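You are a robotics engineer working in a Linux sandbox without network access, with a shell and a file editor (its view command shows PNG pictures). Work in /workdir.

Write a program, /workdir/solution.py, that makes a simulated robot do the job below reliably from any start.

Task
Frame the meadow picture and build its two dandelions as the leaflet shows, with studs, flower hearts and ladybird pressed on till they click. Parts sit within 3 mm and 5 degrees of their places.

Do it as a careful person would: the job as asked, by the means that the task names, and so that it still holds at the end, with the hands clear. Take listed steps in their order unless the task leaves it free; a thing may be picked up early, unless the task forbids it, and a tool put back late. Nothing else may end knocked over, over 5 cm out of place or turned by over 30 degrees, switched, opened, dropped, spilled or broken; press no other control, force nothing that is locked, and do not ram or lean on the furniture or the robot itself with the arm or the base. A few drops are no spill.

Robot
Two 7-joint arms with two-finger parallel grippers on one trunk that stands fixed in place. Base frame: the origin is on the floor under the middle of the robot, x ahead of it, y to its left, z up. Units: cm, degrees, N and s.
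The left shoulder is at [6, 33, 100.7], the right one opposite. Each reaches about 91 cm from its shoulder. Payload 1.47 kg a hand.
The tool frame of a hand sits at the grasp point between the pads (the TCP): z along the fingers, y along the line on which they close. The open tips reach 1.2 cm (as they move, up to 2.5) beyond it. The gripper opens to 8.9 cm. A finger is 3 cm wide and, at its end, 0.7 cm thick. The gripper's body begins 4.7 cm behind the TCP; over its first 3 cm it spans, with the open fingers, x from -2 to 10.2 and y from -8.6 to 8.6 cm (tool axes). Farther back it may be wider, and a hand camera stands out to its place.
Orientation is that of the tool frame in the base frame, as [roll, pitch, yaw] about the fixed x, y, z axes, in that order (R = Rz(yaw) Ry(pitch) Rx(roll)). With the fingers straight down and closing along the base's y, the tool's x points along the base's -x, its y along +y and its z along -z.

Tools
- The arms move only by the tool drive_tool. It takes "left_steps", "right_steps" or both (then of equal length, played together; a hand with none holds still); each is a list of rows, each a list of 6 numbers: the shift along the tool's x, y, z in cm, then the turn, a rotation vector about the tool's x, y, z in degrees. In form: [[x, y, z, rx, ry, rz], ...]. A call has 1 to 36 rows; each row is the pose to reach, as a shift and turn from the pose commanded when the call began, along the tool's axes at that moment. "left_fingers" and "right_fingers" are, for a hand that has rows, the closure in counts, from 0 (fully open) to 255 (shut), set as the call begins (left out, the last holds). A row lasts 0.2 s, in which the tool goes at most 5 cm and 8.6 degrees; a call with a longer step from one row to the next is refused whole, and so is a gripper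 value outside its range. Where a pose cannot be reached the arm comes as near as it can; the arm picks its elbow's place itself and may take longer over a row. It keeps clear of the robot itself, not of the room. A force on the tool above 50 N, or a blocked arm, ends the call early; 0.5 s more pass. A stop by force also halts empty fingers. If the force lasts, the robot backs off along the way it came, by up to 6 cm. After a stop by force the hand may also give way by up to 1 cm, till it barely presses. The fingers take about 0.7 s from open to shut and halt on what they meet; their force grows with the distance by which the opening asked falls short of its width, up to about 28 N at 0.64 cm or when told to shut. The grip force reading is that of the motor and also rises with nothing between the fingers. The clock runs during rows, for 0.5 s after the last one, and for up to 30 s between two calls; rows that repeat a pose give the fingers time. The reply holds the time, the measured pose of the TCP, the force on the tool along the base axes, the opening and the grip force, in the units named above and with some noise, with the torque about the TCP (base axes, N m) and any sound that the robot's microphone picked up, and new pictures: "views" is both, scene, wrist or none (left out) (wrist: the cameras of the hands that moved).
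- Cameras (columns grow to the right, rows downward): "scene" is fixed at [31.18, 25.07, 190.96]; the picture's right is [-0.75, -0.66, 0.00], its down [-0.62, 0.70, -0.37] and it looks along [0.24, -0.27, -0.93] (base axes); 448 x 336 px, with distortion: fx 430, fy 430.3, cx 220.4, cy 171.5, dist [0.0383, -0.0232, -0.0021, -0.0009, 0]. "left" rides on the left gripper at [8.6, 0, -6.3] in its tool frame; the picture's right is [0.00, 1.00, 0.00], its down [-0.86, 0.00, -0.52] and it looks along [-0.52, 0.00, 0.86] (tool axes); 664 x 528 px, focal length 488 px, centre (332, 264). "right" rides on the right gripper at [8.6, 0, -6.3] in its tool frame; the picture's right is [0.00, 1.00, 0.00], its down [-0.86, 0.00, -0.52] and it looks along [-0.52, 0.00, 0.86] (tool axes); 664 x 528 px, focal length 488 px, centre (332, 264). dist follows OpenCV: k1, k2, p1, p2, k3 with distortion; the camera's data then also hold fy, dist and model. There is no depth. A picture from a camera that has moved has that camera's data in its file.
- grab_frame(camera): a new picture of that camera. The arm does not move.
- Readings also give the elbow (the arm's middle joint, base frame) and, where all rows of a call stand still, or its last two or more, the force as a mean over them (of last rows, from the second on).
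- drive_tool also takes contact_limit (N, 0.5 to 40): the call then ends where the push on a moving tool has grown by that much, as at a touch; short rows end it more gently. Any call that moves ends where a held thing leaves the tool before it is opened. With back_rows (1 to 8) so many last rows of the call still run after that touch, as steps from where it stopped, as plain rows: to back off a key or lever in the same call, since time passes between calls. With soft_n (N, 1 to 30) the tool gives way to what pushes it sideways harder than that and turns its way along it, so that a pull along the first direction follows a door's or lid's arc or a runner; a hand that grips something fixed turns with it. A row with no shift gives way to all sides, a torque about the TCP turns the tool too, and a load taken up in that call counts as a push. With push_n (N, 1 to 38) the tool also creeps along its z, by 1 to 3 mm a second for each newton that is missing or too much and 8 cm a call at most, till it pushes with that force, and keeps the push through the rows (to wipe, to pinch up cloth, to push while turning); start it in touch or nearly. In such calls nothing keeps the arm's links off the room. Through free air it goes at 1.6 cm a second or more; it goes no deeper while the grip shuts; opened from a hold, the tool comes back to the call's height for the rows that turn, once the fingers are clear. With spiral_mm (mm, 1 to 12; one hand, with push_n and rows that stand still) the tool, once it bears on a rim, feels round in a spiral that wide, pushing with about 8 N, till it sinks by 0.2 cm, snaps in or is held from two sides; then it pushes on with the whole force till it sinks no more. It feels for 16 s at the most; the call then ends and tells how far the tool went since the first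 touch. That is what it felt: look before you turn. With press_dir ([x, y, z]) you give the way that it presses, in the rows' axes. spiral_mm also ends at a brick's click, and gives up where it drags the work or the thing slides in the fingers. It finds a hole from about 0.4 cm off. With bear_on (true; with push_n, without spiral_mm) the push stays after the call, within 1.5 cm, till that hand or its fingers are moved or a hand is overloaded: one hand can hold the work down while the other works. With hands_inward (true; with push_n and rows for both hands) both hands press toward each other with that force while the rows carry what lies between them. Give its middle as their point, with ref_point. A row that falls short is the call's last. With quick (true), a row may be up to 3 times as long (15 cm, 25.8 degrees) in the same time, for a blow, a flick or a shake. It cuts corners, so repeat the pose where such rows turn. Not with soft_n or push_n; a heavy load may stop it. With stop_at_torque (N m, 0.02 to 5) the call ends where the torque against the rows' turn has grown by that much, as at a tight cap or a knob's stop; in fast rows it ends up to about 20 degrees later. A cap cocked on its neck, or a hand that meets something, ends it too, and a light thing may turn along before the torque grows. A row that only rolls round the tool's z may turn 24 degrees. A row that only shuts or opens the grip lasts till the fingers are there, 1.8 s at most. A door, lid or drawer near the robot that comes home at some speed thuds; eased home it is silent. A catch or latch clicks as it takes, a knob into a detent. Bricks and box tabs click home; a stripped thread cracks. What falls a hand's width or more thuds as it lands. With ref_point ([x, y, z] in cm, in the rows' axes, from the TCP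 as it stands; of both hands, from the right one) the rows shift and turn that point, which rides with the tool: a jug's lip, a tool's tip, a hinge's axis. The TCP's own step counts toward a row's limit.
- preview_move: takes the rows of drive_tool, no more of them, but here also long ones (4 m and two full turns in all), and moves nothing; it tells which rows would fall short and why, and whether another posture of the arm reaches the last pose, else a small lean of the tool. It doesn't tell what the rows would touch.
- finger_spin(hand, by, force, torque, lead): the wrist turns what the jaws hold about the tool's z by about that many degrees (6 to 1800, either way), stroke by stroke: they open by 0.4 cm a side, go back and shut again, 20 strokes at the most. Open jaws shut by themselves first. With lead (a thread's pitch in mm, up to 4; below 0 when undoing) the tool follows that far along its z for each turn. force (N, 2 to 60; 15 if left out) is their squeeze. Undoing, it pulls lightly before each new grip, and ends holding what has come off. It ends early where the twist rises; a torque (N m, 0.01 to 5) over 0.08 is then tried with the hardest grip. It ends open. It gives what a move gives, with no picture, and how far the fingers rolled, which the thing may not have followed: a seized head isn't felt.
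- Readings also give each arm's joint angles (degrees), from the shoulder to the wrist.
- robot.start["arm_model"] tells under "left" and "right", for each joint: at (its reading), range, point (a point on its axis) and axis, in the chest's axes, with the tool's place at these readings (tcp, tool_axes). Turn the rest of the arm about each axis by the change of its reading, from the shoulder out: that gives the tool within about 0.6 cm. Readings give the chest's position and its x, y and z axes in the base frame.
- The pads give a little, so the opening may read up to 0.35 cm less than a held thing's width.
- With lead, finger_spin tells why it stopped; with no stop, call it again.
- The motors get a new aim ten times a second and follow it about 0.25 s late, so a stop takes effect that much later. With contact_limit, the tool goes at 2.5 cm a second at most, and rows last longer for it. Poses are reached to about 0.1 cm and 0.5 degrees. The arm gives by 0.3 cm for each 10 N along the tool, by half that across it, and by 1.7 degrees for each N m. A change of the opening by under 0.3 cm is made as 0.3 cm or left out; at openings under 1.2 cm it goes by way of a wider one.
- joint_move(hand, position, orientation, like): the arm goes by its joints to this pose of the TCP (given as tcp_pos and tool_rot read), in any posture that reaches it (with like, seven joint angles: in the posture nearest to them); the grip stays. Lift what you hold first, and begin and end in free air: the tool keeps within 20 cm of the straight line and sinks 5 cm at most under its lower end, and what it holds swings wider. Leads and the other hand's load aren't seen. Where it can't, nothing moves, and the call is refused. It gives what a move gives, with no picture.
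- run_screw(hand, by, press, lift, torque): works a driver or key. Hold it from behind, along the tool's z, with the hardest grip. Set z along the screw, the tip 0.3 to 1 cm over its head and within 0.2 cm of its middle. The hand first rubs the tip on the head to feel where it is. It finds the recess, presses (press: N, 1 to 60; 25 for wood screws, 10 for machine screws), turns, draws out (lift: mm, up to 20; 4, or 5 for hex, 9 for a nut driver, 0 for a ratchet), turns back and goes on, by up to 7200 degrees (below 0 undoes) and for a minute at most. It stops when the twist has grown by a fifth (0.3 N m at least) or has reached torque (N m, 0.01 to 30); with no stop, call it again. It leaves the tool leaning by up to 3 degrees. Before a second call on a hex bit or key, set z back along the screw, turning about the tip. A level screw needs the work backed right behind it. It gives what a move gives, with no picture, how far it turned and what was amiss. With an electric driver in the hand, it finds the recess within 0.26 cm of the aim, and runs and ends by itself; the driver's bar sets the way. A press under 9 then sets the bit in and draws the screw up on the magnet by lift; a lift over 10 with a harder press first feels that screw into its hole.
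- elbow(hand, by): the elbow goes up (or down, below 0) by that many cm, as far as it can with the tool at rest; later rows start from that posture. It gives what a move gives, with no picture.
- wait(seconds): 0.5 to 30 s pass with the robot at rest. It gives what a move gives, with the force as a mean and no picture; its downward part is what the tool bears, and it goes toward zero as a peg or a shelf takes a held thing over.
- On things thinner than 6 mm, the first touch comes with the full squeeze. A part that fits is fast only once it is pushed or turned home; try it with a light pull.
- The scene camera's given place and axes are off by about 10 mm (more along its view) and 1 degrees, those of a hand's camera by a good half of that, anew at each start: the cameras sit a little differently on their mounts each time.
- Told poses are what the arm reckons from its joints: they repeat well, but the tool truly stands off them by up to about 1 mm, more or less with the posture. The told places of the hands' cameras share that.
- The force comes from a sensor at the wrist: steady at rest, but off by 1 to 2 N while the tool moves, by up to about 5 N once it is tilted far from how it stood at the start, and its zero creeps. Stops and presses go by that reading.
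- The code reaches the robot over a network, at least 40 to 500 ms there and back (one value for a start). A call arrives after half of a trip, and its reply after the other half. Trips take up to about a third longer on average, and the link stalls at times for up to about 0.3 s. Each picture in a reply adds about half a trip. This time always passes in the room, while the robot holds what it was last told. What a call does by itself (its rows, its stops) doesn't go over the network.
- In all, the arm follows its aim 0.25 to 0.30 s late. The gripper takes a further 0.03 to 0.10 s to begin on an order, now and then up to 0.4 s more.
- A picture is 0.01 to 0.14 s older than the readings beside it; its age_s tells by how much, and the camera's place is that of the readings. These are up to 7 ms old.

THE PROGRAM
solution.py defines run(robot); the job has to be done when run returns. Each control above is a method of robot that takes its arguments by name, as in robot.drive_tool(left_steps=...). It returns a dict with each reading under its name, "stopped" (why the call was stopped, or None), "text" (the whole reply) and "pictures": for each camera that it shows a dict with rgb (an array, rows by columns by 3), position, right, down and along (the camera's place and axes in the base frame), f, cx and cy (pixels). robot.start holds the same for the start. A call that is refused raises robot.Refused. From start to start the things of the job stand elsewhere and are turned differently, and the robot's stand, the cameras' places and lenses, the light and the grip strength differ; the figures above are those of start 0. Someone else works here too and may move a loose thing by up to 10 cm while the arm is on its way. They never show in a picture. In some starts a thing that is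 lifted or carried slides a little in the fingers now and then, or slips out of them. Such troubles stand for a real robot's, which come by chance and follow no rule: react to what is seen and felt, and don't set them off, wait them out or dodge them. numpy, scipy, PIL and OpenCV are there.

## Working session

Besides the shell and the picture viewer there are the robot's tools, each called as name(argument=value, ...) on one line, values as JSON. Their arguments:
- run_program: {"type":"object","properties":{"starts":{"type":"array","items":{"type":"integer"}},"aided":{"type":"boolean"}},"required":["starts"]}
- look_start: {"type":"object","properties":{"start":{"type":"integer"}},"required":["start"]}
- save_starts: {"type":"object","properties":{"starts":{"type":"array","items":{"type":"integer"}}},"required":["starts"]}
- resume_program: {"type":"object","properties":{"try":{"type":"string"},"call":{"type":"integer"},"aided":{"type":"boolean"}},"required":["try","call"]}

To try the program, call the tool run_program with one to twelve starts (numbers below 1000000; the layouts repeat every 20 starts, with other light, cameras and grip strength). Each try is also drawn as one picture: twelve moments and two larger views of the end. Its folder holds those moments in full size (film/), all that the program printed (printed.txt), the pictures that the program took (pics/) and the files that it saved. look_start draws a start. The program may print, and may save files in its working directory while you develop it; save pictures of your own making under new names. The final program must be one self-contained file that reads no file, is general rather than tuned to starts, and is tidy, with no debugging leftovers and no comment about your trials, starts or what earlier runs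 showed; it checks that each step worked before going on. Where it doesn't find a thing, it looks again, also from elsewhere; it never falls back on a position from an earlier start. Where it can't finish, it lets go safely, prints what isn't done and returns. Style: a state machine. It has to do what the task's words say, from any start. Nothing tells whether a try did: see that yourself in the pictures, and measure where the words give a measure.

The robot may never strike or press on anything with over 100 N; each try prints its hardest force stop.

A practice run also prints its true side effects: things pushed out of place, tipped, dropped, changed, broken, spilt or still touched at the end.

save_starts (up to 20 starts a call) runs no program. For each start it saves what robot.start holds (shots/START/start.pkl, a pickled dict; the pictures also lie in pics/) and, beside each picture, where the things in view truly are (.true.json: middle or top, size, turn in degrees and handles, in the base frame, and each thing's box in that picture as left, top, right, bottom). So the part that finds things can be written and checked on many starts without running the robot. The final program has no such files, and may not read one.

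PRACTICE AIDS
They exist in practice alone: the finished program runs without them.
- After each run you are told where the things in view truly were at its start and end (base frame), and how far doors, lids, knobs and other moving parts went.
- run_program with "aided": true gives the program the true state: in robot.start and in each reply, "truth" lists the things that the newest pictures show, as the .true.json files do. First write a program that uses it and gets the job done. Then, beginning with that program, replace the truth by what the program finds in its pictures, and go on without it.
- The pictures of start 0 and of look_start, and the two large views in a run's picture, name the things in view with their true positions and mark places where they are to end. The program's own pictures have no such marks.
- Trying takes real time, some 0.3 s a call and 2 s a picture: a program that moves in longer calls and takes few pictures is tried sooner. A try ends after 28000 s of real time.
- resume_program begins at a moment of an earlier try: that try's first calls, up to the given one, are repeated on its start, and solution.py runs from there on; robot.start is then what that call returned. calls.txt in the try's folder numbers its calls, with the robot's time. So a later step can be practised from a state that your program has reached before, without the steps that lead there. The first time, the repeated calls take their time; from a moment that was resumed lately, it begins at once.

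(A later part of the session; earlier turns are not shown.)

```bash
cd /workdir && cat src/e_scene.py src/e_z_fallen.py
```

```text
# ---------------------------------------------------------------- the scene

@dataclass(eq=False)
class Part:
    kind: Kind
    pose: np.ndarray
    votes: Counter = field(default_factory=Counter)    # how well each kind has fitted it so far
    fallen: bool = False                               # it does not stand upright on the table

    @property
    def tilt(self):
        return norm(lean_of(self.pose))

    @property
    def overturned(self):
        return self.tilt > 45

    @property
    def span(self):
        """Its width between the fingers."""
        return self.kind.height if self.kind.is_rail and 45 < self.tilt < 135 else self.kind.width

    def cover(self, grow=0.03):
        return self.kind.shape.cover(self.pose, grow)

    def footprint(self, margin=0.0):
        return FINE.stamp(apply(self.pose, self.kind.shape.points), margin)

    def spine(self):
        """Points along the middle line of its underside."""
        straight = max(self.kind.length / 2 - self.kind.width, 0) * self.kind.is_rail
        return apply(self.pose, lattice([(-straight, straight), (0, 0), (0, 0)], 0.25))

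    def absent(self, bare):
        """Whether these cells of bare table show that it can't lie there."""
        return bare[self.footprint()].mean() > 0.4 or FINE.read(bare, self.spine()).sum() > 3

    def gap(self, board):
        """About how far the part lies from the board."""
        points = apply(inv(board) @ self.pose, self.kind.skin)
        return (np.abs(points) - BOARD.points.max(0))[:, :2].max(1).min()

    def overlaps(self, other):
        apart = norm(self.spine()[:, None, :2] - other.spine()[:, :2], axis=2).min()
        return apart < (self.kind.width + other.kind.width) / 2 - 0.6

    def coloured(self, view, points, cover):
        """How much these points of the part's frame have its colour in the picture."""
        return view.share(self.kind.likeness, apply(self.pose, points), cover)

    def striped(self, view, cover):
        """Whether a rail shows the gilt strip of its upper side."""
        half, top = self.kind.length / 2 - 3.5, self.kind.height
        lines = [apply(self.pose, lattice([(-half, half), (y, y), (top, top)], 0.5))
                 for y in (-0.65, -0.1, 0, 0.1, 0.65)]
        light = [view.share(lightness, line, cover) for line in lines]
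        return max(light[1:4]) - max(light[0], light[4]) > 0.17

    def holeless(self, view, cover):
        """Whether a supposed ring lacks the dark hole in its hub, as a patch of paper does."""
        hub, hole = (view.share(lightness, apply(self.pose, circle(radius, LAYER)), cover)
                     for radius in (0.7, 0.15))
        return not self.kind.shape.solids and hub - hole < 0.15

    def sized(self, view, cover):
        """How well the part's outline parts the bare table from the rest."""
        kind, half = self.kind, self.kind.length / 2
        if kind.is_rail:
            beyond = [lattice([(x, x), (-0.8, 0.8), (0, 0)], 0.4) for x in (half + 0.5, -half - 0.5)]
            return float(not any(self.coloured(view, end, cover + self.cover()) > 0.3 for end in beyond))
        around = view.share(is_bare, apply(self.pose, circle(half + 0.3, 0)), cover + self.cover(0.2))
        return around - view.share(is_bare, apply(self.pose, circle(half - 0.35, 0.5)), cover)

    def measure(self, view, cover):
        """The part as it is fitted to the picture, or None if edges, size or colour don't agree."""
        kind = self.kind
        free = freedoms([X / 2, Y / 2], [2 * Z]) if kind.is_rail else freedoms([X / 4, Y / 4])
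        pose, support = fit(view, kind.shape, self.pose, free, cover)
        part = Part(kind, ladybird_facing(view, pose) if kind is LADYBIRD else pose)
        size, colour = part.sized(view, cover), part.coloured(view, kind.skin, cover)
        part.votes[kind] = support * size * (2 if kind.is_rail else colour)
        shaped = support * size > (0.72 if kind.is_rail else 0.55)
        if self.votes:
            return part if shaped and colour > 0.02 else None
        return part if shaped and colour > 0.15 and not part.holeless(view, cover) else None


def spot_round_parts(view, z, cover):
    """Patches of each round kind's colour and size."""
    pixels, seen = FINE.from_above(view, z + 0.75, cover)
    tints = sample(view.tints, pixels)
    for kind in (k for k in KINDS if not k.is_rail):
        like, radius = kind.likeness(tints), kind.width / 2
        around = FINE.disc(radius + 1.1) & ~FINE.disc(radius + 0.45, radius + 1.1)
        score = np.nan_to_num(mean_under(like, seen, FINE.disc(0.85 * radius), 0.95)
                              - mean_under(like, seen, around, 0.75))
        peaks = (score > 0.25) & (score == FINE.morph(score, cv2.MORPH_DILATE, 1.2))
        for cell in np.argwhere(peaks):
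            yield Part(kind, flat(np.r_[FINE.place(cell), z]))


def spot_rails(view, z, cover):
    """Strips of the rails' colour that end where a rail would."""
    pixels, seen = COARSE.from_above(view, z + 1.6, cover)
    like = np.where(seen, LONG_RAIL.likeness(sample(view.tints, pixels)) > 0.2, np.nan)
    middles = COARSE.xy[COARSE.morph(like == 1, cv2.MORPH_OPEN, 0.5)]
    middles = middles[::len(middles) // 2500 + 1]
    turns = [flat((0, 0, 0), yaw) for yaw in range(0, 180, 3)]

    def mean_at(x, y):
        probes = lattice([x, y, (0, 0)], 2)
        return np.transpose([COARSE.read(like, middles[:, None] + apply(turn, probes)[:, :2]).mean(1)
                             for turn in turns])

    for kind in (LONG_RAIL, SHORT_RAIL):
        half = kind.length / 2
        ends = [mean_at((x, x), (-0.5, 0.5)) for x in (half + 1.6, -half - 1.6)]
        sides = [mean_at((-5, 5), (y, y)) for y in (2.6, -2.6)]
        tips = [mean_at((x, 0.8 * x), (-0.7, 0.7)) for x in (half - 1, 1 - half)]
        body = mean_at((3 - half, half - 3), (-0.7, 0.7))
        score = np.nan_to_num((body + np.minimum(*tips)) / 2 - np.maximum(*ends)
                              - np.nan_to_num(np.fmin(*sides)))
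        while score.size and score.max() > 0.7:
            best = np.argwhere(score >= score.max() - 0.02)
            near = best[norm(middles[best[:, 0]] - middles[best[0, 0]], axis=1) < 3]
            middle = middles[near[:, 0]].mean(0)
            yield Part(kind, shifted(turns[near[len(near) // 2, 1]], np.r_[middle, z]))
            score[norm(middles - middle, axis=1) < 2.5] = 0


class Scene:
    """What is known of the table: the board, the parts and the room around them."""

    def __init__(self, board):
        self.board = self.home = board
        self.loose, self.mounted = [], []
        self.ground = np.zeros(FINE.shape, bool)

    @property
    def table(self):
        return at(self.board)[2]

    @property
    def assembly(self):
        return sum((step.shape for step in self.mounted), BOARD)

    def on_table(self, pose):
        return flat(np.r_[at(pose)[:2], self.table], yaw_of(pose))

    def footprint(self, margin=0.0, slide=(0, 0, 0)):
        """The cells under the board, and those that it passes over in a slide."""
        points = apply(self.board, BOARD.points)
        return FINE.stamp(np.vstack([points, points + slide]), margin)

    def cover(self, grow=0.1):
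        return self.assembly.cover(self.board, grow)

    def parts(self):
        return self.loose + [Part(step.kind, self.board @ step.seat) for step in self.mounted]

    def things(self, without=None):
        return self.cover() + [piece for part in self.loose if part is not without for piece in part.cover()]

    def table_colour(self, view):
        pixels, seen = FINE.from_above(view, self.table, self.cover())
        return np.median(sample(view.smooth, pixels)[seen & self.footprint(3)], axis=0)

    def bare_table(self, view):
        """The cells that the view shows bare and that hang together with the known table."""
        pixels, seen = FINE.from_above(view, self.table, self.cover())
        near = FINE.within(1.5 * (at(view.pose)[2] - self.table), at(view.pose))
        cells = FINE.morph(seen & near & is_bare(sample(view.tints, pixels)), cv2.MORPH_OPEN, 0.5)
        labels = cv2.connectedComponents(cells.astype(np.uint8))[1]
        return cells & np.isin(labels, labels[cells & (self.ground | self.footprint(1.5))])

    def observe(self, view):
        """Brings the map of the table and of the loose parts up to date; gives the parts seen."""
        cells, cover = self.bare_table(view), self.cover()
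        self.ground |= cells | self.footprint(1)
        known = [part for part in self.loose if not part.absent(cells)]
        taken = self.footprint(1.5) | np.any([part.footprint(0.5) for part in known], axis=0)

        def amid_table(guess):
            around = guess.footprint(1.9) & ~guess.footprint(0.4)
            return cells[around].sum() > max(0.45 * (around & ~taken).sum(), 0.2 * around.sum())

        def measured(guesses):
            parts = (guess.measure(view, cover + [c for p in known if not p.overlaps(guess) for c in p.cover()])
                     for guess in guesses)
            return [part for part in parts if part and not part.absent(cells)]

        found = measured(filter(amid_table, [*spot_rails(view, self.table, cover),
                                             *spot_round_parts(view, self.table, cover)]))
        found += measured(p for p in self.loose if not any(p.kind is q.kind and p.overlaps(q) for q in found)
                          and view.shows(apply(p.pose, p.kind.skin), cover).sum() > (6 if p.kind.is_rail else 30))
        rivals = [[other.votes for other in found + known if other.overlaps(part)] for part in found]
        for part, votes in zip(found, [sum(votes, Counter()) for votes in rivals]):
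            part.votes = votes
        self.loose = []
        for part in sorted(found + known, key=lambda p: -p.votes[p.kind]):
            if not any(part.overlaps(other) for other in self.loose):
                self.loose.append(part)
        return [part for part in found if part in self.loose]

    def refresh(self, view):
        """Follows the known parts where they have been nudged, without taking in new ones."""
        known = self.loose
        self.observe(view)
        self.loose = [p for p in self.loose if any(p.kind is q.kind and p.overlaps(q) for q in known)]

    def locate_board(self, view, cover=(), least=0.4):
        """Fits the board to a picture, in the end without its parts, which have play."""
        free = freedoms([X * 0.3, Y * 0.3, Z * 0.06], [Z])
        board, support = fit(view, self.assembly, self.board, free, list(cover))
        if support < least:
            raise BoardMoved("the board is not where it was")
        parts = sum((step.shape for step in self.mounted), Shape()).cover(board, 0.1)
        fine, s2 = refine([view], BOARD, board, freedoms([X * 0.05, Y * 0.05], [Z * 0.25]), [*cover, *parts], (3, 2, 2))
        log("board", support, at(board) - at(self.board), yaw_of(board) - yaw_of(self.board), "bare", s2, at(fine) - at(board), yaw_of(fine) - yaw_of(board))
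        self.board = self.on_table(fine)
        return fine

    def locate_seat(self, view, step, cover):
        """The seat's pose, in the end by its own pegs."""
        board = self.locate_board(view, cover)
        rest = sum((done.shape for done in self.mounted), Shape(BOARD.solids[:2])).cover(board, 0.02)
        fine, support = fit(view, step.pegs, board, freedoms([X * 0.06, Y * 0.06]), cover + rest, (3, 2, 2))
        log("pegs", support, at(fine) - at(board))
        return (fine if support > 0.6 else self.locate_board(view, cover, 0.7)) @ step.seat

    def shows_mounted(self, view, step):
        """Whether the picture shows the step's part on its seat."""
        kind = step.kind
        with suppress(BoardMoved):
            self.locate_board(view, step.shape.cover(self.board, 0.3))
        seat, cover = self.board @ step.seat, self.cover(0.03)
        if kind.is_rail:
            free = freedoms([X * 0.05, Y * 0.05, Z * 0.3], [Z * 0.2, seat[:3, 1] * 2])
            pose, support = fit(view, kind.shape, seat, free, cover, (3, 2, 2))
            log("check", str(step), support, kind.gaps(pose, seat))
            debug(view, [(kind.shape, pose), (self.assembly, self.board)], kind.shape.cover(pose))
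            return support > 0.6 and kind.gaps(pose, seat).max() < 0.55 and Part(kind, pose).striped(view, cover)
        reaches = (5, 3, 2) if kind.clicks else (3, 2, 2)
        pose, support = refine([view], kind.shape, seat, freedoms(np.eye(3) * 0.1), cover, reaches)
        colour = Part(kind, pose).coloured(view, kind.skin, cover)
        log("check", str(step), support, norm(at(pose) - at(seat)), colour)
        debug(view, [(kind.shape, pose), (self.assembly, self.board)], kind.shape.cover(pose))
        if not kind.clicks:
            return support > 0.7 or colour > 0.2
        likeliest = search(view, kind.shape, seat, freedoms([X * 0.7, Y * 0.7]), cover)
        turn = yaw_of(inv(seat) @ ladybird_facing(view, pose)) if kind is LADYBIRD else 0
        return support > 0.38 and norm(at(likeliest) - at(seat)) < 0.45 and abs(turn) < 3.5

    def missing(self):
        """The kinds of which fewer parts are known than are still needed."""
        needed = [step.kind for step in LEAFLET if step not in self.mounted]
        return [k for k in KINDS if needed.count(k) > sum(p.kind is k for p in self.loose)]

    def level_ground(self):
        """The cells of the table with nothing on them but the board and the parts."""
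        return (FINE.morph(self.ground, cv2.MORPH_CLOSE, 0.4)
                | np.any([part.footprint(1.2) for part in self.loose], axis=0))

    def heights(self, without=None):
        """The level of the table, and on it those of the board and the parts."""
        heights = np.full(FINE.shape, self.table)
        for solid, pose, _ in self.things(without):
            points = apply(pose, solid.points)
            heights = np.maximum(heights, FINE.stamp(points) * points[:, 2].max())
        return heights

    def terrain(self):
        """How high the rest may be: low clutter, and the leaning leaflet and the walls."""
        ground = self.level_ground()
        table = FINE.morph(ground, cv2.MORPH_CLOSE, 4)
        x, y = FINE.xy[table].T
        reached = np.arange(FINE.shape[0])[:, None] >= np.median(table.argmax(0)[table.any(0)]) + 4 * FINE.per_cm
        behind = np.maximum.accumulate(reached & ~table, axis=0)
        leaning = np.minimum(np.cumsum(behind, axis=0) / FINE.per_cm * np.tan(np.radians(62)), 26)
        walls = ((FINE.xy[..., 0] > x.max()) | (FINE.xy[..., 1] > max(y.max(), 50))
                 | (FINE.xy[..., 1] < min(y.min(), -50)))
        return self.table + 2.0 * (reached & ~ground), self.table + np.where(walls, 200, leaning)


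class Relief:
    """The heights of all things over the table's plane, widened by three margins."""

    def __init__(self, scene, without=None):
        low, tall = scene.terrain()
        heights = np.maximum(low, scene.heights(without))
        self.levels = np.dstack([np.maximum(FINE.morph(heights, cv2.MORPH_DILATE, near),
                                            FINE.morph(tall, cv2.MORPH_DILATE, far))
                                 for near, far in ((0.25, 0.5), (0.6, 1.5), (1.2, 3))])

    def room(self, points):
        """By how many of the margins the points stay clear of everything."""
        return int((points[:, 2:] > FINE.read(self.levels, points)).all(0).sum())


# ---------------------------------------------------------------- fallen parts

BOARD_PATCHES = Shape([box((x, x + 1.6), (-10.2, 10.2), (PANEL_TOP - 0.1, PANEL_TOP))
                       for x in np.linspace(-7.2, 5.6, 9)] + BOARD.solids)


def evidence(view, kind, scene, distance):
    """How much more each pixel looks like the part than like its surroundings or a known thing."""
    tints, free = view.tints, ~view.mask(view.fingers(), 6)
    known = free.copy()

    def like_kind(other):
        return other.likeness(tints + (other.tint - tints) * Z / 2) ** 0.3

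    def like_tint(other):
        return np.exp(-0.5 * np.sum(((tints - other) / (0.1, 0.15, 0.35)) ** 2, axis=-1))

    window = min(round(3 * kind.width * view.focal / distance) | 1, 255)
    around = cv2.medianBlur(np.uint8((tints * 40 + 128).clip(0, 255)), window) / 40 - 3.2
    usual = np.maximum(like_tint(around), np.where(is_bare(tints), 0.7, 0.3))
    for other in KINDS:
        cover = [piece for part in scene.parts() if part.kind is other for piece in part.cover()]
        usual = np.maximum(usual, view.mask(cover, 3) * like_kind(other))
        free &= ~view.mask(cover, 0)
    for piece in BOARD_PATCHES.cover(scene.board):
        own = view.mask([piece], 0) & free
        if own.any():
            usual = np.maximum(usual, view.mask([piece], 8) * like_tint(np.median(tints[own], axis=0)))
        free &= ~own
    return np.pad((like_kind(kind) - usual) * known, 1)


def dark_spots(view, distance):
    """How much each pixel looks like the middle of a part's hole."""
    shade, radius = np.log(view.smooth.sum(2) + 24), 0.37 * view.focal / distance
    disc = cv2.getStructuringElement(cv2.MORPH_ELLIPSE, (2 * round(1.6 * radius) + 1,) * 2)
    return cv2.GaussianBlur(cv2.morphologyEx(shade, cv2.MORPH_BLACKHAT, disc).clip(0, 1), None, radius / 2)


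def spread_of(points):
    """A measure of the area that each set of points covers."""
    points = points - points.mean(-2, keepdims=True)
    return np.sqrt(np.linalg.det(np.swapaxes(points, -1, -2) @ points))


class Sighting:
    """Judges poses of a fallen part by pictures of one place, and by what it would lie on."""

    def __init__(self, views, kind, scene, around):
        self.views, self.kind, self.heights = views, kind, scene.heights()
        self.table = FINE.morph(scene.level_ground(), cv2.MORPH_CLOSE, 3)
        distances = [norm(at(view.pose) - around) for view in views]
        self.evidence = [evidence(view, kind, scene, d) for view, d in zip(views, distances)]
        self.holes = [dark_spots(view, d) * (not kind.shape.solids) for view, d in zip(views, distances)]

    def scores(self, middles, turns):
        points, axes = self.kind.filling - self.kind.middle, turns.apply(Z)
        filled = middles[:, None] + points @ turns.inv().as_matrix()
        most, seen = np.where(FINE.read(self.table, filled), 1, 0), []
        for view, image, holes in zip(self.views, self.evidence, self.holes):
            pixels, rays = view.project(filled), at(view.pose) - middles
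            area = spread_of(pixels) * np.sum(rays ** 2, axis=1) / view.focal ** 2 / spread_of(points[:, :2])
            mouths = middles + axes * LAYER / 2 * np.sign(np.sum(axes * rays, axis=1))[:, None]
            seen.append(area * np.minimum(sample(image, pixels + 1), most).mean(1)
                        + 0.4 * sample(holes, view.project(mouths[None]))[0])
        above = np.sort(filled[..., 2] - FINE.read(self.heights, filled) - 0.2)
        sunk = 2 * np.clip(-above, 0, 0.5).mean(1) + 0.2 * np.clip(-above[:, 2], 0, 1)
        return np.mean(seen, axis=0) - sunk - 0.4 * above[:, 0].clip(0, 3) - 0.05 * above.mean(1)

    def best(self, cells):
        """The likeliest pose over these cells, by random search; None if there is no likely one."""
        kind, chance, cells = self.kind, np.random.default_rng(0), cells & self.table
        if not self.views or not cells.any():
            return None
        places = np.dstack([FINE.xy, self.heights + kind.middle[2]])
        odds = sum(sample(image, view.project(places) + 1)
                   for view, image in zip(self.views, self.evidence))[cells].clip(0) + 0.02
        middles = chance.choice(places[cells], 8000, p=odds / odds.sum())
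        middles[:, 2] += chance.exponential(0.5, len(middles))
        turns = Rotation.from_rotvec(np.outer(chance.uniform(0, np.pi, len(middles)), Z))
        steps = np.array([[2, 0.6, 0.6], [0.6, 0.1, 0.1]] if kind.is_rail else [[0.5] * 3, [0.6] * 3])
        for spread, count in zip(np.geomspace(2, 0.1, 10), (200, 150, 100, 60, 40, 30, 20, 20, 20, 20)):
            best = np.resize(np.argsort(-self.scores(middles, turns))[:count], 2000)
            noise = spread * steps * chance.normal(size=(2000, 2, 3)) * chance.random((2000, 2, 3))
            noise[:count] = 0
            middles = middles[best] + turns[best].apply(noise[:, 0])
            turns = turns[best] * Rotation.from_rotvec(noise[:, 1])
        scores = self.scores(middles, turns)
        best = scores.argmax()
        pose = frame(middles[best], turns[best].as_rotvec(degrees=True)) @ frame(-kind.middle)
        log("fallen", scores.max(), middles[best], norm(lean_of(pose)))
        return pose if scores[best] > (0.04 if kind.shape.solids else 0.14) else None


def ribs(view, part, cover):
    """How strongly the face of a ring that the camera sees is ribbed."""
    kind, eye = part.kind, apply(inv(part.pose), at(view.pose))
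    points = apply(part.pose, circle(0.3 * kind.width, 0.8 * (eye[2] > 0), corners=180))
    shade = np.log(sample(view.smooth, view.project(points[None]))[0].sum(1) + 24)
    ripple = np.abs(shade - gaussian_filter1d(shade, 3, mode="wrap"))
    seen = view.shows(points, cover)
    return np.median(ripple[seen]) if seen.mean() > 0.5 else np.nan


def ring_as_it_lies(views, part, cover):
    """The fallen ring's pose with its ribbed face where the pictures show it; its underside is smooth."""
    rays = np.array([at(view.pose) - at(part.pose) for view in views])
    sights = rays @ part.pose[:3, 2] / norm(rays, axis=1)
    best = max(sights, key=abs)
    ribbed = [ribs(view, part, cover) for view, sight in zip(views, sights) if sight / best > 0.7]
    log("ribs", np.array(ribbed) * 100)
    if (np.fmax.reduce(ribbed) < 0.008) == (best < 0):
        return part.pose
    return part.pose @ frame(part.kind.middle, X * 180) @ frame(-part.kind.middle)


def unrest(kind, pose, levels):
    """How far the part floats above what is under it; negative if it sinks in."""
    points = apply(pose, np.vstack([kind.shape.points, kind.filling]))
    sunk, afloat = (points[:, 2:] - FINE.read(levels, points)).min(0)
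    return min(sunk, max(afloat, 0))


def solid_as_it_lies(views, part, cover, levels):
    """Of the ways in which a rail or a cap can lie, the one whose edges the pictures show best."""
    kind, middle, length = part.kind, apply(part.pose, part.kind.middle), part.pose[:3, 0]
    if kind.is_rail:
        level = flat(middle, bearing(length)) @ frame(turn=Y * -np.degrees(np.arcsin(length[2])))
        guesses = [level @ frame(X * along, X * roll) for roll in range(0, 360, 90)
                   for along in np.linspace(-3, 3, 7)]
        spins = np.diag([4, 1.5, 1.5]) @ level[:3, :3].T
    else:
        guesses = [flat(middle, yaw) @ frame(turn=X * tilt) for tilt in range(0, 181, 45)
                   for yaw in range(0, 360, 40 if tilt % 180 else 360)]
        spins = 12 * np.eye(3)
    centred = frame(-kind.middle)
    shape = Shape(kind.shape.solids, kind.shape.marks).moved(centred)
    free, fits = freedoms(0.3 * np.eye(3), spins), []
    for guess in guesses:
        guess = shifted(guess, -Z * np.clip(unrest(kind, guess @ centred, levels), -0.6, 0.6))
        pose, support = refine(views, shape, guess, free, cover, (9, 6, 4, 3, 2))
        shown = sum(len(view.contour(shape, pose, cover)[0]) for view in views)
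        misfit = abs(unrest(kind, pose @ centred, levels))
        fits.append(((support - 0.45 - misfit * (0.15 if kind.is_rail else 0.7)) * shown ** 0.5, support, pose, misfit))
    log("way", sorted([(round(s, 1), u, round(norm(lean_of(p))), m) for s, u, p, m in fits])[::-1][:4])
    score, support, pose, _ = max(fits, key=lambda result: result[0])
    return pose @ centred if support > 0.6 and score > (7 if kind.is_rail else 3) else None


def measure_fallen(views, kind, scene, around):
    """The part as it lies, from close pictures of a place; None if they don't show it."""
    pose = Sighting(views, kind, scene, around).best(FINE.within(3, around))
    if pose is None:
        return None
    part, cover = Part(kind, pose), scene.things()
    if kind.shape.solids:
        levels = np.dstack([FINE.morph(scene.heights(), way, 0.4) for way in (cv2.MORPH_ERODE, cv2.MORPH_DILATE)])
        pose = solid_as_it_lies(views, part, cover, levels)
    else:
        pose = ring_as_it_lies(views, part, cover)
    if pose is None:
        return None
    if norm(lean_of(pose)) < (5 if kind.is_rail else 14) and at(pose)[2] < scene.table + 0.6:
        return Part(kind, scene.on_table(pose), Counter({kind: 1}))
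    return Part(kind, pose, fallen=True)
```

```bash
cd /workdir && cat src/f_plan.py
```

```text
# ---------------------------------------------------------------- planning

CARRY_LEVEL, STAND_OFF, RELEASE = 6.8, 6.5, 0.8
PITCHES = (0, -7, 7, -14, 14, -22, -30, -38, -45, -52)
STEEPEST_MOUNT = 14
SAMPLED_SPOTS = (0, 1, 2, 3, 5, 8, 12, 17, 23, 31, 45, 64)
NO_TURN_COST = 15    # of a rescue that leaves a part the wrong way up


@dataclass
class Plan:
    """How a hand takes a part, and the spot to put it on; None if it goes to its seat."""
    hand: Hand
    part: Part
    pick: np.ndarray     # the tool's pose
    grip: np.ndarray     # the part's pose in the tool's frame
    opening: float
    cost: float
    spot: np.ndarray = None
    put: np.ndarray = None    # the tool's pose at the seat
    tries: int = 0
    presses: int = 0
    retakes: int = 0
    bad_spots: list = field(default_factory=list)


@cache
def pitched(pitch):
    """The hand's turn with its camera's side lowered by the pitch."""
    return tool_pose((0, 0, 0), 0, -pitch * Y)


@cache
def grip_of(kind, pitch, along):
    """The pose in the tool's frame of a level part that the pitched fingers hold low down."""
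    side = 1 if pitch >= 0 else -1
    inset = min(1.5, 0.35 / np.tan(np.radians(2 * abs(pitch) + 0.1)))
    tool = pitched(pitch)
    low_corner = apply(tool, (1.5 * side, 0, tip_reach(kind.width)))
    return inv(shifted(tool, (along - side * inset, 0, 0.75 if kind.is_rail else 0.17) - low_corner))


def grasps(part, to_mount):
    """Cost, tool pose, grip and opening of each way to take a part."""
    kind = part.kind
    pitches = [pitch for pitch in PITCHES if abs(pitch) <= STEEPEST_MOUNT or not to_mount]
    if kind.is_rail:
        hole = kind.length / 2 - 1.3
        alongs = [6.5 - hole, 5 - hole, 3.5 - hole] + ([] if to_mount else [0, 3, 6])
        rolls = [0] if to_mount else [0, -6, 6, -13, 13, -20, 20]
        grips = [(0.07 * abs(pitch) + 0.14 * abs(roll) + 0.1 * abs(along) + 3 * rise,
                  grip_of(kind, pitch, along) @ frame(Z * 0.9, X * roll)
                  @ frame(-Z * (0.9 + rise + 0.02 * abs(roll))))
                 for pitch, along, roll, rise in product(pitches, alongs, rolls, (0, 0.4))
                 if abs(roll) < 10 or not rise]
    else:
        grips = [(0.07 * abs(pitch), grip_of(kind, pitch, 0)) for pitch in pitches]
        grips += [(1.3, grip_of(kind, 0, along)) for along in (-0.9, 0.9)]
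    for turn in range(0, 360, 180 if kind.is_rail else 15):
        spin = flat((0, 0, 0), turn)
        askew = abs(wrap(turn, 180)) * (kind is LADYBIRD)
        for (cost, grip), slack in product(grips, (1.6, 0.7)):
            if askew <= 30 or not to_mount:
                yield (cost + 0.02 * askew + 1.5 * (1.6 - slack), part.pose @ spin @ inv(grip),
                       grip @ inv(spin) if kind is LADYBIRD else grip, kind.width + slack)


def rail_rescues(part, to_mount):
    """The same for a fallen rail. It is passed to the other hand, or else set down as it lies."""
    kind = part.kind
    lying = max((part.pose @ frame(kind.middle, X * roll) @ frame(-kind.middle)
                 for roll in range(0, 360, 90)), key=lambda pose: pose[2, 2])
    for cost, tool, grip, opening in grasps(Part(kind, lying), to_mount):
        grip = inv(tool) @ part.pose if to_mount else grip @ frame(Z * (part.span - kind.width) / 2)
        cost += NO_TURN_COST * (part.overturned and not to_mount)
        yield cost, tool, grip, opening + part.span - kind.width


def round_rescues(part, _):
    """The same for a fallen round part, which is set down as near to upright as may be."""
    kind, axis, tip = part.kind, part.pose[:3, 2], tip_reach(part.kind.width)
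    pinch = apply(part.pose, Z * (0.5 if kind.clicks else 0.35))
    for turn, pitch, along, depth in product(range(0, 360, 15), (-45, -30, -14, 0, 14, 22, 30),
                                             (-0.9, -0.45, 0, 0.45, 0.9), (0.1, 0.25, 0.5)):
        tool = flat(pinch, bearing(axis) + turn) @ pitched(pitch) @ frame((along, 0, depth - tip))
        askew = 0.3 < abs(tool[:3, 1] @ axis) < (0.9 if kind.clicks else 2)
        for put in map(pitched, [pitch] if askew else (14, 0, -14, -30, -45, -58, -70)):
            held = put @ inv(tool) @ part.pose
            tilt = np.degrees(np.arccos(held[2, 2].clip(-1, 1)))
            low = apply(held, kind.shape.points)[:, 2].min()
            rest = min(low, apply(put, [(-1.5, 0, tip), (1.5, 0, tip)])[:, 2].min() - 0.1)
            cost = 0.06 * tilt if tilt < max(35, min(100, part.tilt - 30)) else NO_TURN_COST
            cost += 20 * askew + 2.5 * (low - rest) + 2 * (0.5 - depth) + 1 + put[2, 2]
            grip = inv(put) @ flat(np.r_[apply(held, kind.middle)[:2], rest])
            yield cost, tool, grip, kind.width + 1.3


def stand_off(kind, pick):
    """The pose from which the camera sees the part before the fingers go round it."""
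    return pick @ frame((3 if kind.is_rail else 0, 0, -STAND_OFF))


class Planner:
    """Finds ways to take, carry and set down parts in the scene as it is now."""

    def __init__(self, scene, hands, working, failures):
        self.scene, self.hands, self.working = scene, hands, working
        self.failures = failures    # hand and wind of the grips that led to trouble
        self.relief = cache(lambda without=None: Relief(scene, without))

    def raised(self, pose, points):
        """The pose, lifted until all the points are above the board's pegs."""
        low = apply(pose, points)[:, 2].min()
        return shifted(pose, Z * max(0, self.scene.table + CARRY_LEVEL - low))

    def stood_up(self, hand, pose, points):
        """The upright, raised pose from which the hand gets into a steep one."""
        return self.raised(hand.upright(at(pose), hand.wind(pose)), points)

    def hover(self, hand, kind, put, grip):
        """The pose above and beside a seat from which both the held part and the peg are seen."""
        aside = (put @ grip)[:3, 1] if kind.is_rail else -put[:3, 0] * (1, 1, 0)
        if kind.is_rail:
            aside = aside * np.sign(aside @ (hand.shoulder - at(put)))
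        pose = shifted(put, aside * (2.8 if kind.is_rail else kind.width / 2))
        return self.raised(pose, at(grip)[None])

    def picks(self, part, hand, to_mount):
        """The ways in which the hand can take the part, cheapest first."""
        plans, relief = [], self.relief(part)
        ways = grasps if not part.fallen else rail_rescues if part.kind.is_rail else round_rescues
        for cost, tool, grip, opening in sorted(ways(part, to_mount), key=lambda way: way[0]):
            while plans and plans[0].cost <= cost:
                yield plans.pop(0)
            if not hand.leans_well(tool):
                continue
            back = stand_off(part.kind, tool)
            if all(hand.spare(pose) > 0 for pose in (tool, back, self.raised(tool, hand_points(0)))):
                room = min(relief.room(hand.body(pose, opening))
                           for pose in (tool, back, tool @ frame(-2 * Z)))
                cost += (3 - room) ** 2 * 0.3 + 0.2 * (hand is not self.working)
                cost += 0.001 * abs(hand.wind(tool) - 180)
                cost += 0.7 * sum(hand is other and abs(hand.wind(tool) - wind) < 25
                                  for other, wind in self.failures)
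                if room:
                    insort(plans, Plan(hand, part, tool, grip, opening, cost), key=lambda p: p.cost)
        yield from plans

    def best_picks(self, parts, to_mount):
        """Each hand's cheapest way to take each of the parts, cheapest first."""
        plans = (next(self.picks(part, hand, to_mount), None) for part in parts for hand in self.hands)
        return sorted(filter(None, plans), key=lambda plan: plan.cost)

    def put(self, plan, target):
        """The cost and the tool pose of the best way to set the part down there, or None."""
        hand, kind, ways = plan.hand, plan.part.kind, []
        for pose in kind.alike(target):
            tool = pose @ inv(plan.grip)
            poses = [shifted(tool, Z * 0.3), self.hover(hand, kind, tool, plan.grip)]
            poses += [self.stood_up(hand, tool, hand_points(0))] * steep(tool)
            spare = min(hand.spare(pose) for pose in poses)
            if spare > 0 and hand.leans_well(tool):
                room = min(self.relief(plan.part).room(hand.body(pose, kind.width + RELEASE))
                           for pose in poses)
                cost = (3 - room) ** 2 * 0.3 + 0.001 * abs(hand.wind(tool) - hand.wind(plan.pick))
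                ways += [(cost + 0.1 * max(0, 2 - spare), tool)] if room else []
        return min(ways, key=lambda way: way[0], default=None)

    def direct(self, parts, seat):
        """The best plan that takes one of the parts straight to the seat, or None."""
        best, puts = None, {}
        for part, hand in product(parts, self.hands):
            for plan in self.picks(part, hand, True):
                plan.cost += 0.12 * norm(at(part.pose) - at(seat))
                if best and plan.cost >= best.cost:
                    break
                key = (plan.hand, plan.grip.round(3).tobytes())
                if key not in puts:
                    puts[key] = self.put(plan, seat)
                if puts[key]:
                    plan.cost += puts[key][0]
                    best = plan if not best or plan.cost < best.cost else best
        return best

    def spots(self, part, reserved=False):
        """Poses of the part on free table, nearest first."""
        scene, kind = self.scene, part.kind
        taken = ~scene.level_ground() | scene.footprint(1) | reserved
        taken |= np.any([p.footprint() for p in scene.loose if p is not part], axis=0)
        found = []
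        for yaw in range(0, kind.period or 1, 30):
            half = (kind.length / 2 + 1.8, kind.width / 2 + 2.2)
            kernel = FINE.oblong(half, yaw, 16) if kind.is_rail else FINE.disc(half[1] + 2 * part.fallen)
            free = cv2.filter2D(taken.astype(np.float32), -1, kernel.astype(np.float32)) < 0.5
            places = FINE.xy[::8, ::8][free[::8, ::8]]
            found += [flat(np.r_[xy, scene.table], yaw) for xy in places]
        return sorted(found, key=lambda pose: norm(at(pose) - at(part.pose)))

    def leads_on(self, plan, seat):
        """Whether the part gets on from the plan's spot: to the seat, or to being turned up."""
        part, scene = plan.part, copy(self.scene)
        if seat is None and not (part.overturned and plan.cost > NO_TURN_COST):
            return True
        moved = replace(part, pose=self.put(plan, plan.spot)[1] @ inv(plan.pick) @ part.pose)
        scene.loose = [moved if other is part else other for other in scene.loose]
        then = Planner(scene, self.hands, self.working, self.failures)
        if seat is None:
            return any(way.cost < NO_TURN_COST for way in then.best_picks([moved], part.kind.is_rail))
        return norm(at(moved.pose) - at(part.pose)) > 1.5 and then.direct([moved], seat)

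    def relay(self, parts, seat=None, reserved=False):
        """A plan that moves one of the parts to a spot from which it gets on, or None."""
        for plan in self.best_picks(parts, False):
            kind = plan.part.kind
            for margin in (1.5, -3):
                takers = [h for h in self.hands if seat is None or reach(h, kind, seat) > margin]
                spots = (spot for spot in self.spots(plan.part, reserved)
                         if any(reach(h, kind, spot) > margin for h in takers)
                         and self.put(plan, spot))
                for rank, plan.spot in enumerate(islice(spots, 65)):
                    if rank in SAMPLED_SPOTS and self.leads_on(plan, seat):
                        return plan
        return None

    def rescue(self, part, step):
        """A plan that turns a fallen part up, or takes it to its seat or the free table; or None."""
        plan = None
        if part.kind.is_rail and part.overturned:
            plan = next(iter(self.best_picks([part], True)), None)
        elif part.kind.is_rail and part.kind is step.kind:
            plan = self.direct([part], self.scene.board @ step.seat)
        return plan or self.relay([part])

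    def meeting(self, plan, taker):
        """The pose in which a hand best holds out a rail, its top toward the other hand."""
        giver, kind, ways = plan.hand, plan.part.kind, []
        for y in (0, 5, -5, 10, -10):
            rails = kind.alike(frame((47, y, self.scene.table + 20), X * 90 * giver.side))
            give = min((rail @ inv(plan.grip) for rail in rails), key=lambda pose: pose[2, 2])
            poses = [(giver, give)] + [(taker, rail @ inv(grip_of(kind, 0, 0))) for rail in rails]
            room = min(self.relief().room(hand.body(pose @ frame(-16 * Z), 5)) for hand, pose in poses)
            ways.append((room, give))
        return max(ways, key=lambda way: way[0])[1]

    def slide(self, steps, stuck=()):
        """The shift of the board that best brings the seats in reach, and the parts in its way."""
        scene, level, options = self.scene, self.scene.level_ground(), []
        prints = [(p, p.footprint(2.4 if p.kind is LONG_RAIL else 0.6)) for p in scene.loose]
        here = scene.footprint(0.6)
        takers = {}
        for step in steps:
            near = {h: max((reach(h, p.kind, p.pose) for p in scene.loose if p.kind is step.kind),
                           default=0) for h in self.hands}
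            takers[step] = [h for h in self.hands if near[h] >= min(-5, max(near.values()))]
        for shift in product(np.arange(4.5, -22, -1.5), (0, -3, 3, -6, 6), [0]):
            swept = scene.footprint(0.6, shift) & ~here
            if not level[swept].all():
                continue
            blockers = [part for part, cells in prints if cells[swept].any()]
            cost = 2.5 * len(blockers) + 0.8 * any(shift) + 0.02 * norm(shift)
            board = shifted(scene.board, shift)
            cost += sum(np.interp(part.gap(board), (1.5, 3.5), (12 if part in stuck else 0.5, 0))
                        for part in scene.loose if part not in blockers)
            cost += 50 * bool(stuck and blockers)
            for step in steps:
                seat = board @ step.seat
                spare = {hand: reach(hand, step.kind, seat) for hand in self.hands}
                cost += np.interp(max(spare[h] for h in takers[step]), (-5, -3, 0, 1.5), (1, 0.4, 0.3, 0))
                if step is steps[0]:
                    cost += 10 * max(0, 1.5 - max(spare.values()))
            options.append((cost, np.array(shift), blockers))
        return min(options, key=lambda option: option[0])[1:]

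    def route(self, hand, goal, load=np.zeros((0, 3))):
        """Poses that lead the hand clear of everything to the goal, and how far it may swing at once."""
        points = np.vstack([hand_points(round(hand.width, 1)), load])
        first, last = self.raised(hand.aim, points), self.raised(goal, points)
        start, end = (self.stood_up(hand, pose, points) if steep(pose) else pose for pose in (first, last))

        def like(pose, place):
            return tool_pose(place, hand.outward(place) + hand.wind(pose), lean_of(pose @ FINGERS_DOWN))

        routes = [[], [like(end, at(start))], [like(start, at(end))]]
        for z in (max(at(start)[2], at(end)[2]), self.scene.table + 30):
            hub = np.r_[at(self.scene.home)[:2] + (-18, 15 * hand.side), z]
            routes.append([like(start, hub), like(end, hub)])
        best = (0, None)
        for vias in routes:
            stops = [first] * steep(first) + [start, *vias, end] + [last] * steep(last)
            poses = [p for a, b in zip(stops, stops[1:]) for p in hand.between(a, b, 1.5, 8)]
            rooms = [self.relief().room(np.vstack([hand.body(p, hand.width), apply(p, load)]))
                     * (hand.spare(p) > -0.6) for p in poses]
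            leaving = len(list(takewhile(lambda room: room == 0, rooms[:4])))
            room = min(rooms[leaving:-1], default=3) - 0.01 * sum(r < 2 for r in rooms)
            best = max(best, (room, stops), key=lambda way: way[0])
            if room >= 2:
                break
        if best[1] is None:
            raise Trouble("no clear way for the hand")
        return best[1], 4 * best[0] + 4


def reach(hand, kind, pose):
    """By how many cm the upright hand can reach a part's grip."""
    along = kind.length / 2 - 7.8 if kind.is_rail else 0
    return max(hand.spare(hand.upright(apply(pose, (x, 0, 2.5)))) for x in {along, -along})
```

```bash
cd /workdir && cp -r src src_old8 && cat dev/ed.py && awk 'length>100 && $0 !~ /^ *(log|debug)\(/ {print FILENAME":"FNR":"length": "$0}' src/[a-g]_*.py
```

```text
def sub(f,*pairs):
    s=open(f).read()
    for a,b in pairs:
        assert s.count(a)==1,(f,a,s.count(a))
        s=s.replace(a,b)
    open(f,'w').write(s)
def between(f,a,b,new):
    s=open(f).read(); i=s.index(a); j=s.index(b,i+1) if b else len(s)
    open(f,'w').write(s[:i]+new+s[j:])
src/b_kit.py:49:114:         points = lattice(zip(corners.min(0) + 0.2, corners.max(0) - 0.2), 1.1 if self.is_rail else self.width / 7)
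src/b_kit.py:71:104:     marks = [circle(0.405, z, (s * hole, 0))[::way] for s in (1, -1) for z, way in zip(tongue, (-1, 1))]
src/c_view.py:173:102:     for spread, blur, count in ((1.1, 3, 2500), (0.35, 3, 1200), (0.15, 1.5, 1200), (0.05, 1.5, 600)):
src/c_view.py:204:104:             rows.append((np.sum(view.flow(points, free, at(pose)) * normals, axis=2), offsets, weights))
src/c_view.py:224:101:     matches = [refine([v], BOARD, search(v, BOARD, board, loose, []), freedoms(np.eye(3), np.eye(3)),
src/c_view.py:261:101:     spots = np.minimum(np.hypot(abs(x) - 0.36, abs(y) - 0.5), np.hypot(x, abs(y) - 0.97) + (z < 1.1))
src/c_view.py:305:108:         return refine([view], Shape(marks=kind.shape.marks), pose, freedoms([length * 0.05]), [], (3, 2))[0]
src/d_hand.py:174:104:                                           orientation=angles.tolist(), like=self.posture(pose).tolist())
src/d_hand.py:187:104:         for pose in self.between(self.aim, goal, stride, 25 if steep(self.aim) or steep(goal) else 400):
src/e_scene.py:71:101:             beyond = [lattice([(x, x), (-0.8, 0.8), (0, 0)], 0.4) for x in (half + 0.5, -half - 0.5)]
src/e_scene.py:72:105:             return float(not any(self.coloured(view, end, cover + self.cover()) > 0.3 for end in beyond))
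src/e_scene.py:73:102:         around = view.share(is_bare, apply(self.pose, circle(half + 0.3, 0)), cover + self.cover(0.2))
src/e_scene.py:114:101:         return np.transpose([COARSE.read(like, middles[:, None] + apply(turn, probes)[:, :2]).mean(1)
src/e_scene.py:164:109:         return self.cover() + [piece for part in self.loose if part is not without for piece in part.cover()]
src/e_scene.py:190:112:             parts = (guess.measure(view, cover + [c for p in known if not p.overlaps(guess) for c in p.cover()])
src/e_scene.py:196:109:         found += measured(p for p in self.loose if not any(p.kind is q.kind and p.overlaps(q) for q in found)
src/e_scene.py:197:114:                           and view.shows(apply(p.pose, p.kind.skin), cover).sum() > (6 if p.kind.is_rail else 30))
src/e_scene.py:198:101:         rivals = [[other.votes for other in found + known if other.overlaps(part)] for part in found]
src/e_scene.py:211:102:         self.loose = [p for p in self.loose if any(p.kind is q.kind and p.overlaps(q) for q in known)]
src/e_scene.py:220:120:         fine, s2 = refine([view], BOARD, board, freedoms([X * 0.05, Y * 0.05], [Z * 0.25]), [*cover, *parts], (3, 2, 2))
src/e_scene.py:228:101:         rest = sum((done.shape for done in self.mounted), Shape(BOARD.solids[:2])).cover(board, 0.02)
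src/e_scene.py:229:108:         fine, support = fit(view, step.pegs, board, freedoms([X * 0.06, Y * 0.06]), cover + rest, (3, 2, 2))
src/e_scene.py:244:113:             return support > 0.6 and kind.gaps(pose, seat).max() < 0.55 and Part(kind, pose).striped(view, cover)
src/e_scene.py:279:113:         reached = np.arange(FINE.shape[0])[:, None] >= np.median(table.argmax(0)[table.any(0)]) + 4 * FINE.per_cm
src/e_z_fallen.py:30:103:             usual = np.maximum(usual, view.mask([piece], 8) * like_tint(np.median(tints[own], axis=0)))
src/e_z_fallen.py:39:107:     return cv2.GaussianBlur(cv2.morphologyEx(shade, cv2.MORPH_BLACKHAT, disc).clip(0, 1), None, radius / 2)
src/e_z_fallen.py:56:105:         self.holes = [dark_spots(view, d) * (not kind.shape.solids) for view, d in zip(views, distances)]
src/e_z_fallen.py:64:109:             area = spread_of(pixels) * np.sum(rays ** 2, axis=1) / view.focal ** 2 / spread_of(points[:, :2])
src/e_z_fallen.py:83:102:         steps = np.array([[2, 0.6, 0.6], [0.6, 0.1, 0.1]] if kind.is_rail else [[0.5] * 3, [0.6] * 3])
src/e_z_fallen.py:84:104:         for spread, count in zip(np.geomspace(2, 0.1, 10), (200, 150, 100, 60, 40, 30, 20, 20, 20, 20)):
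src/e_z_fallen.py:108:106:     """The fallen ring's pose with its ribbed face where the pictures show it; its underside is smooth."""
src/e_z_fallen.py:146:120:         fits.append(((support - 0.45 - misfit * (0.15 if kind.is_rail else 0.7)) * shown ** 0.5, support, pose, misfit))
src/e_z_fallen.py:159:114:         levels = np.dstack([FINE.morph(scene.heights(), way, 0.4) for way in (cv2.MORPH_ERODE, cv2.MORPH_DILATE)])
src/f_plan.py:42:101:     return inv(shifted(tool, (along - side * inset, 0, 0.75 if kind.is_rail else 0.17) - low_corner))
src/f_plan.py:140:101:             if all(hand.spare(pose) > 0 for pose in (tool, back, self.raised(tool, hand_points(0)))):
src/f_plan.py:153:103:         plans = (next(self.picks(part, hand, to_mount), None) for part in parts for hand in self.hands)
src/f_plan.py:195:105:             kernel = FINE.oblong(half, yaw, 16) if kind.is_rail else FINE.disc(half[1] + 2 * part.fallen)
src/f_plan.py:210:102:             return any(way.cost < NO_TURN_COST for way in then.best_picks([moved], part.kind.is_rail))
src/f_plan.py:228:101:         """A plan that turns a fallen part up, or takes it to its seat or the free table; or None."""
src/f_plan.py:243:103:             room = min(self.relief().room(hand.body(pose @ frame(-16 * Z), 5)) for hand, pose in poses)
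src/f_plan.py:270:106:                 cost += np.interp(max(spare[h] for h in takers[step]), (-5, -3, 0, 1.5), (1, 0.4, 0.3, 0))
src/f_plan.py:277:105:         """Poses that lead the hand clear of everything to the goal, and how far it may swing at once."""
src/f_plan.py:280:107:         start, end = (self.stood_up(hand, pose, points) if steep(pose) else pose for pose in (first, last))
src/f_plan.py:283:104:             return tool_pose(place, hand.outward(place) + hand.wind(pose), lean_of(pose @ FINGERS_DOWN))
src/g_job.py:51:105:                 state = self.give_up() if self.effort > PATIENCE else getattr(self, state.name.lower())()
src/g_job.py:166:104:         hand.swing(hand.first_in_reach(*(tool_pose(p, yaw_of(board) + 90 * hand.side) for p in places)))
src/g_job.py:205:103:         """Decides what comes next: a rescue, a search, a slide of the board, a relay or a mounting."""
src/g_job.py:252:109:         return State.GIVE_UP if self.impasses > 3 else State.FIND_FALLEN if part.fallen else State.FIND_MOVED
src/g_job.py:321:103:         """Passes a rail that is held the wrong way up to the other hand, which takes it from above."""
src/g_job.py:364:103:             self.seat = twisted(self.seat, np.r_[0, 0, 0, Z * (0, 0, 0.5, -0.5)[plan.tries - 1]], hole)
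src/g_job.py:375:104:         """Draws a rail toward the corner at its low end, so that the other end clears its neighbour."""
src/g_job.py:487:103:         """Puts the board back where it stood, and takes the hand away to where it sees the picture."""
src/g_job.py:559:108:         cells = FINE.within(0.6 * distance, place) & (sum(FINE.within(2, miss) for miss in self.misses) < 2)
src/g_job.py:575:106:             near = any(p.kind is lost.kind and norm(at(p.pose) - at(lost.pose)) < 14 for p in scene.loose)
src/g_job.py:604:107:             load = self.plan.part.kind.shape.cover(view.tool @ self.plan.grip, 0.2) if self.holding else []
```

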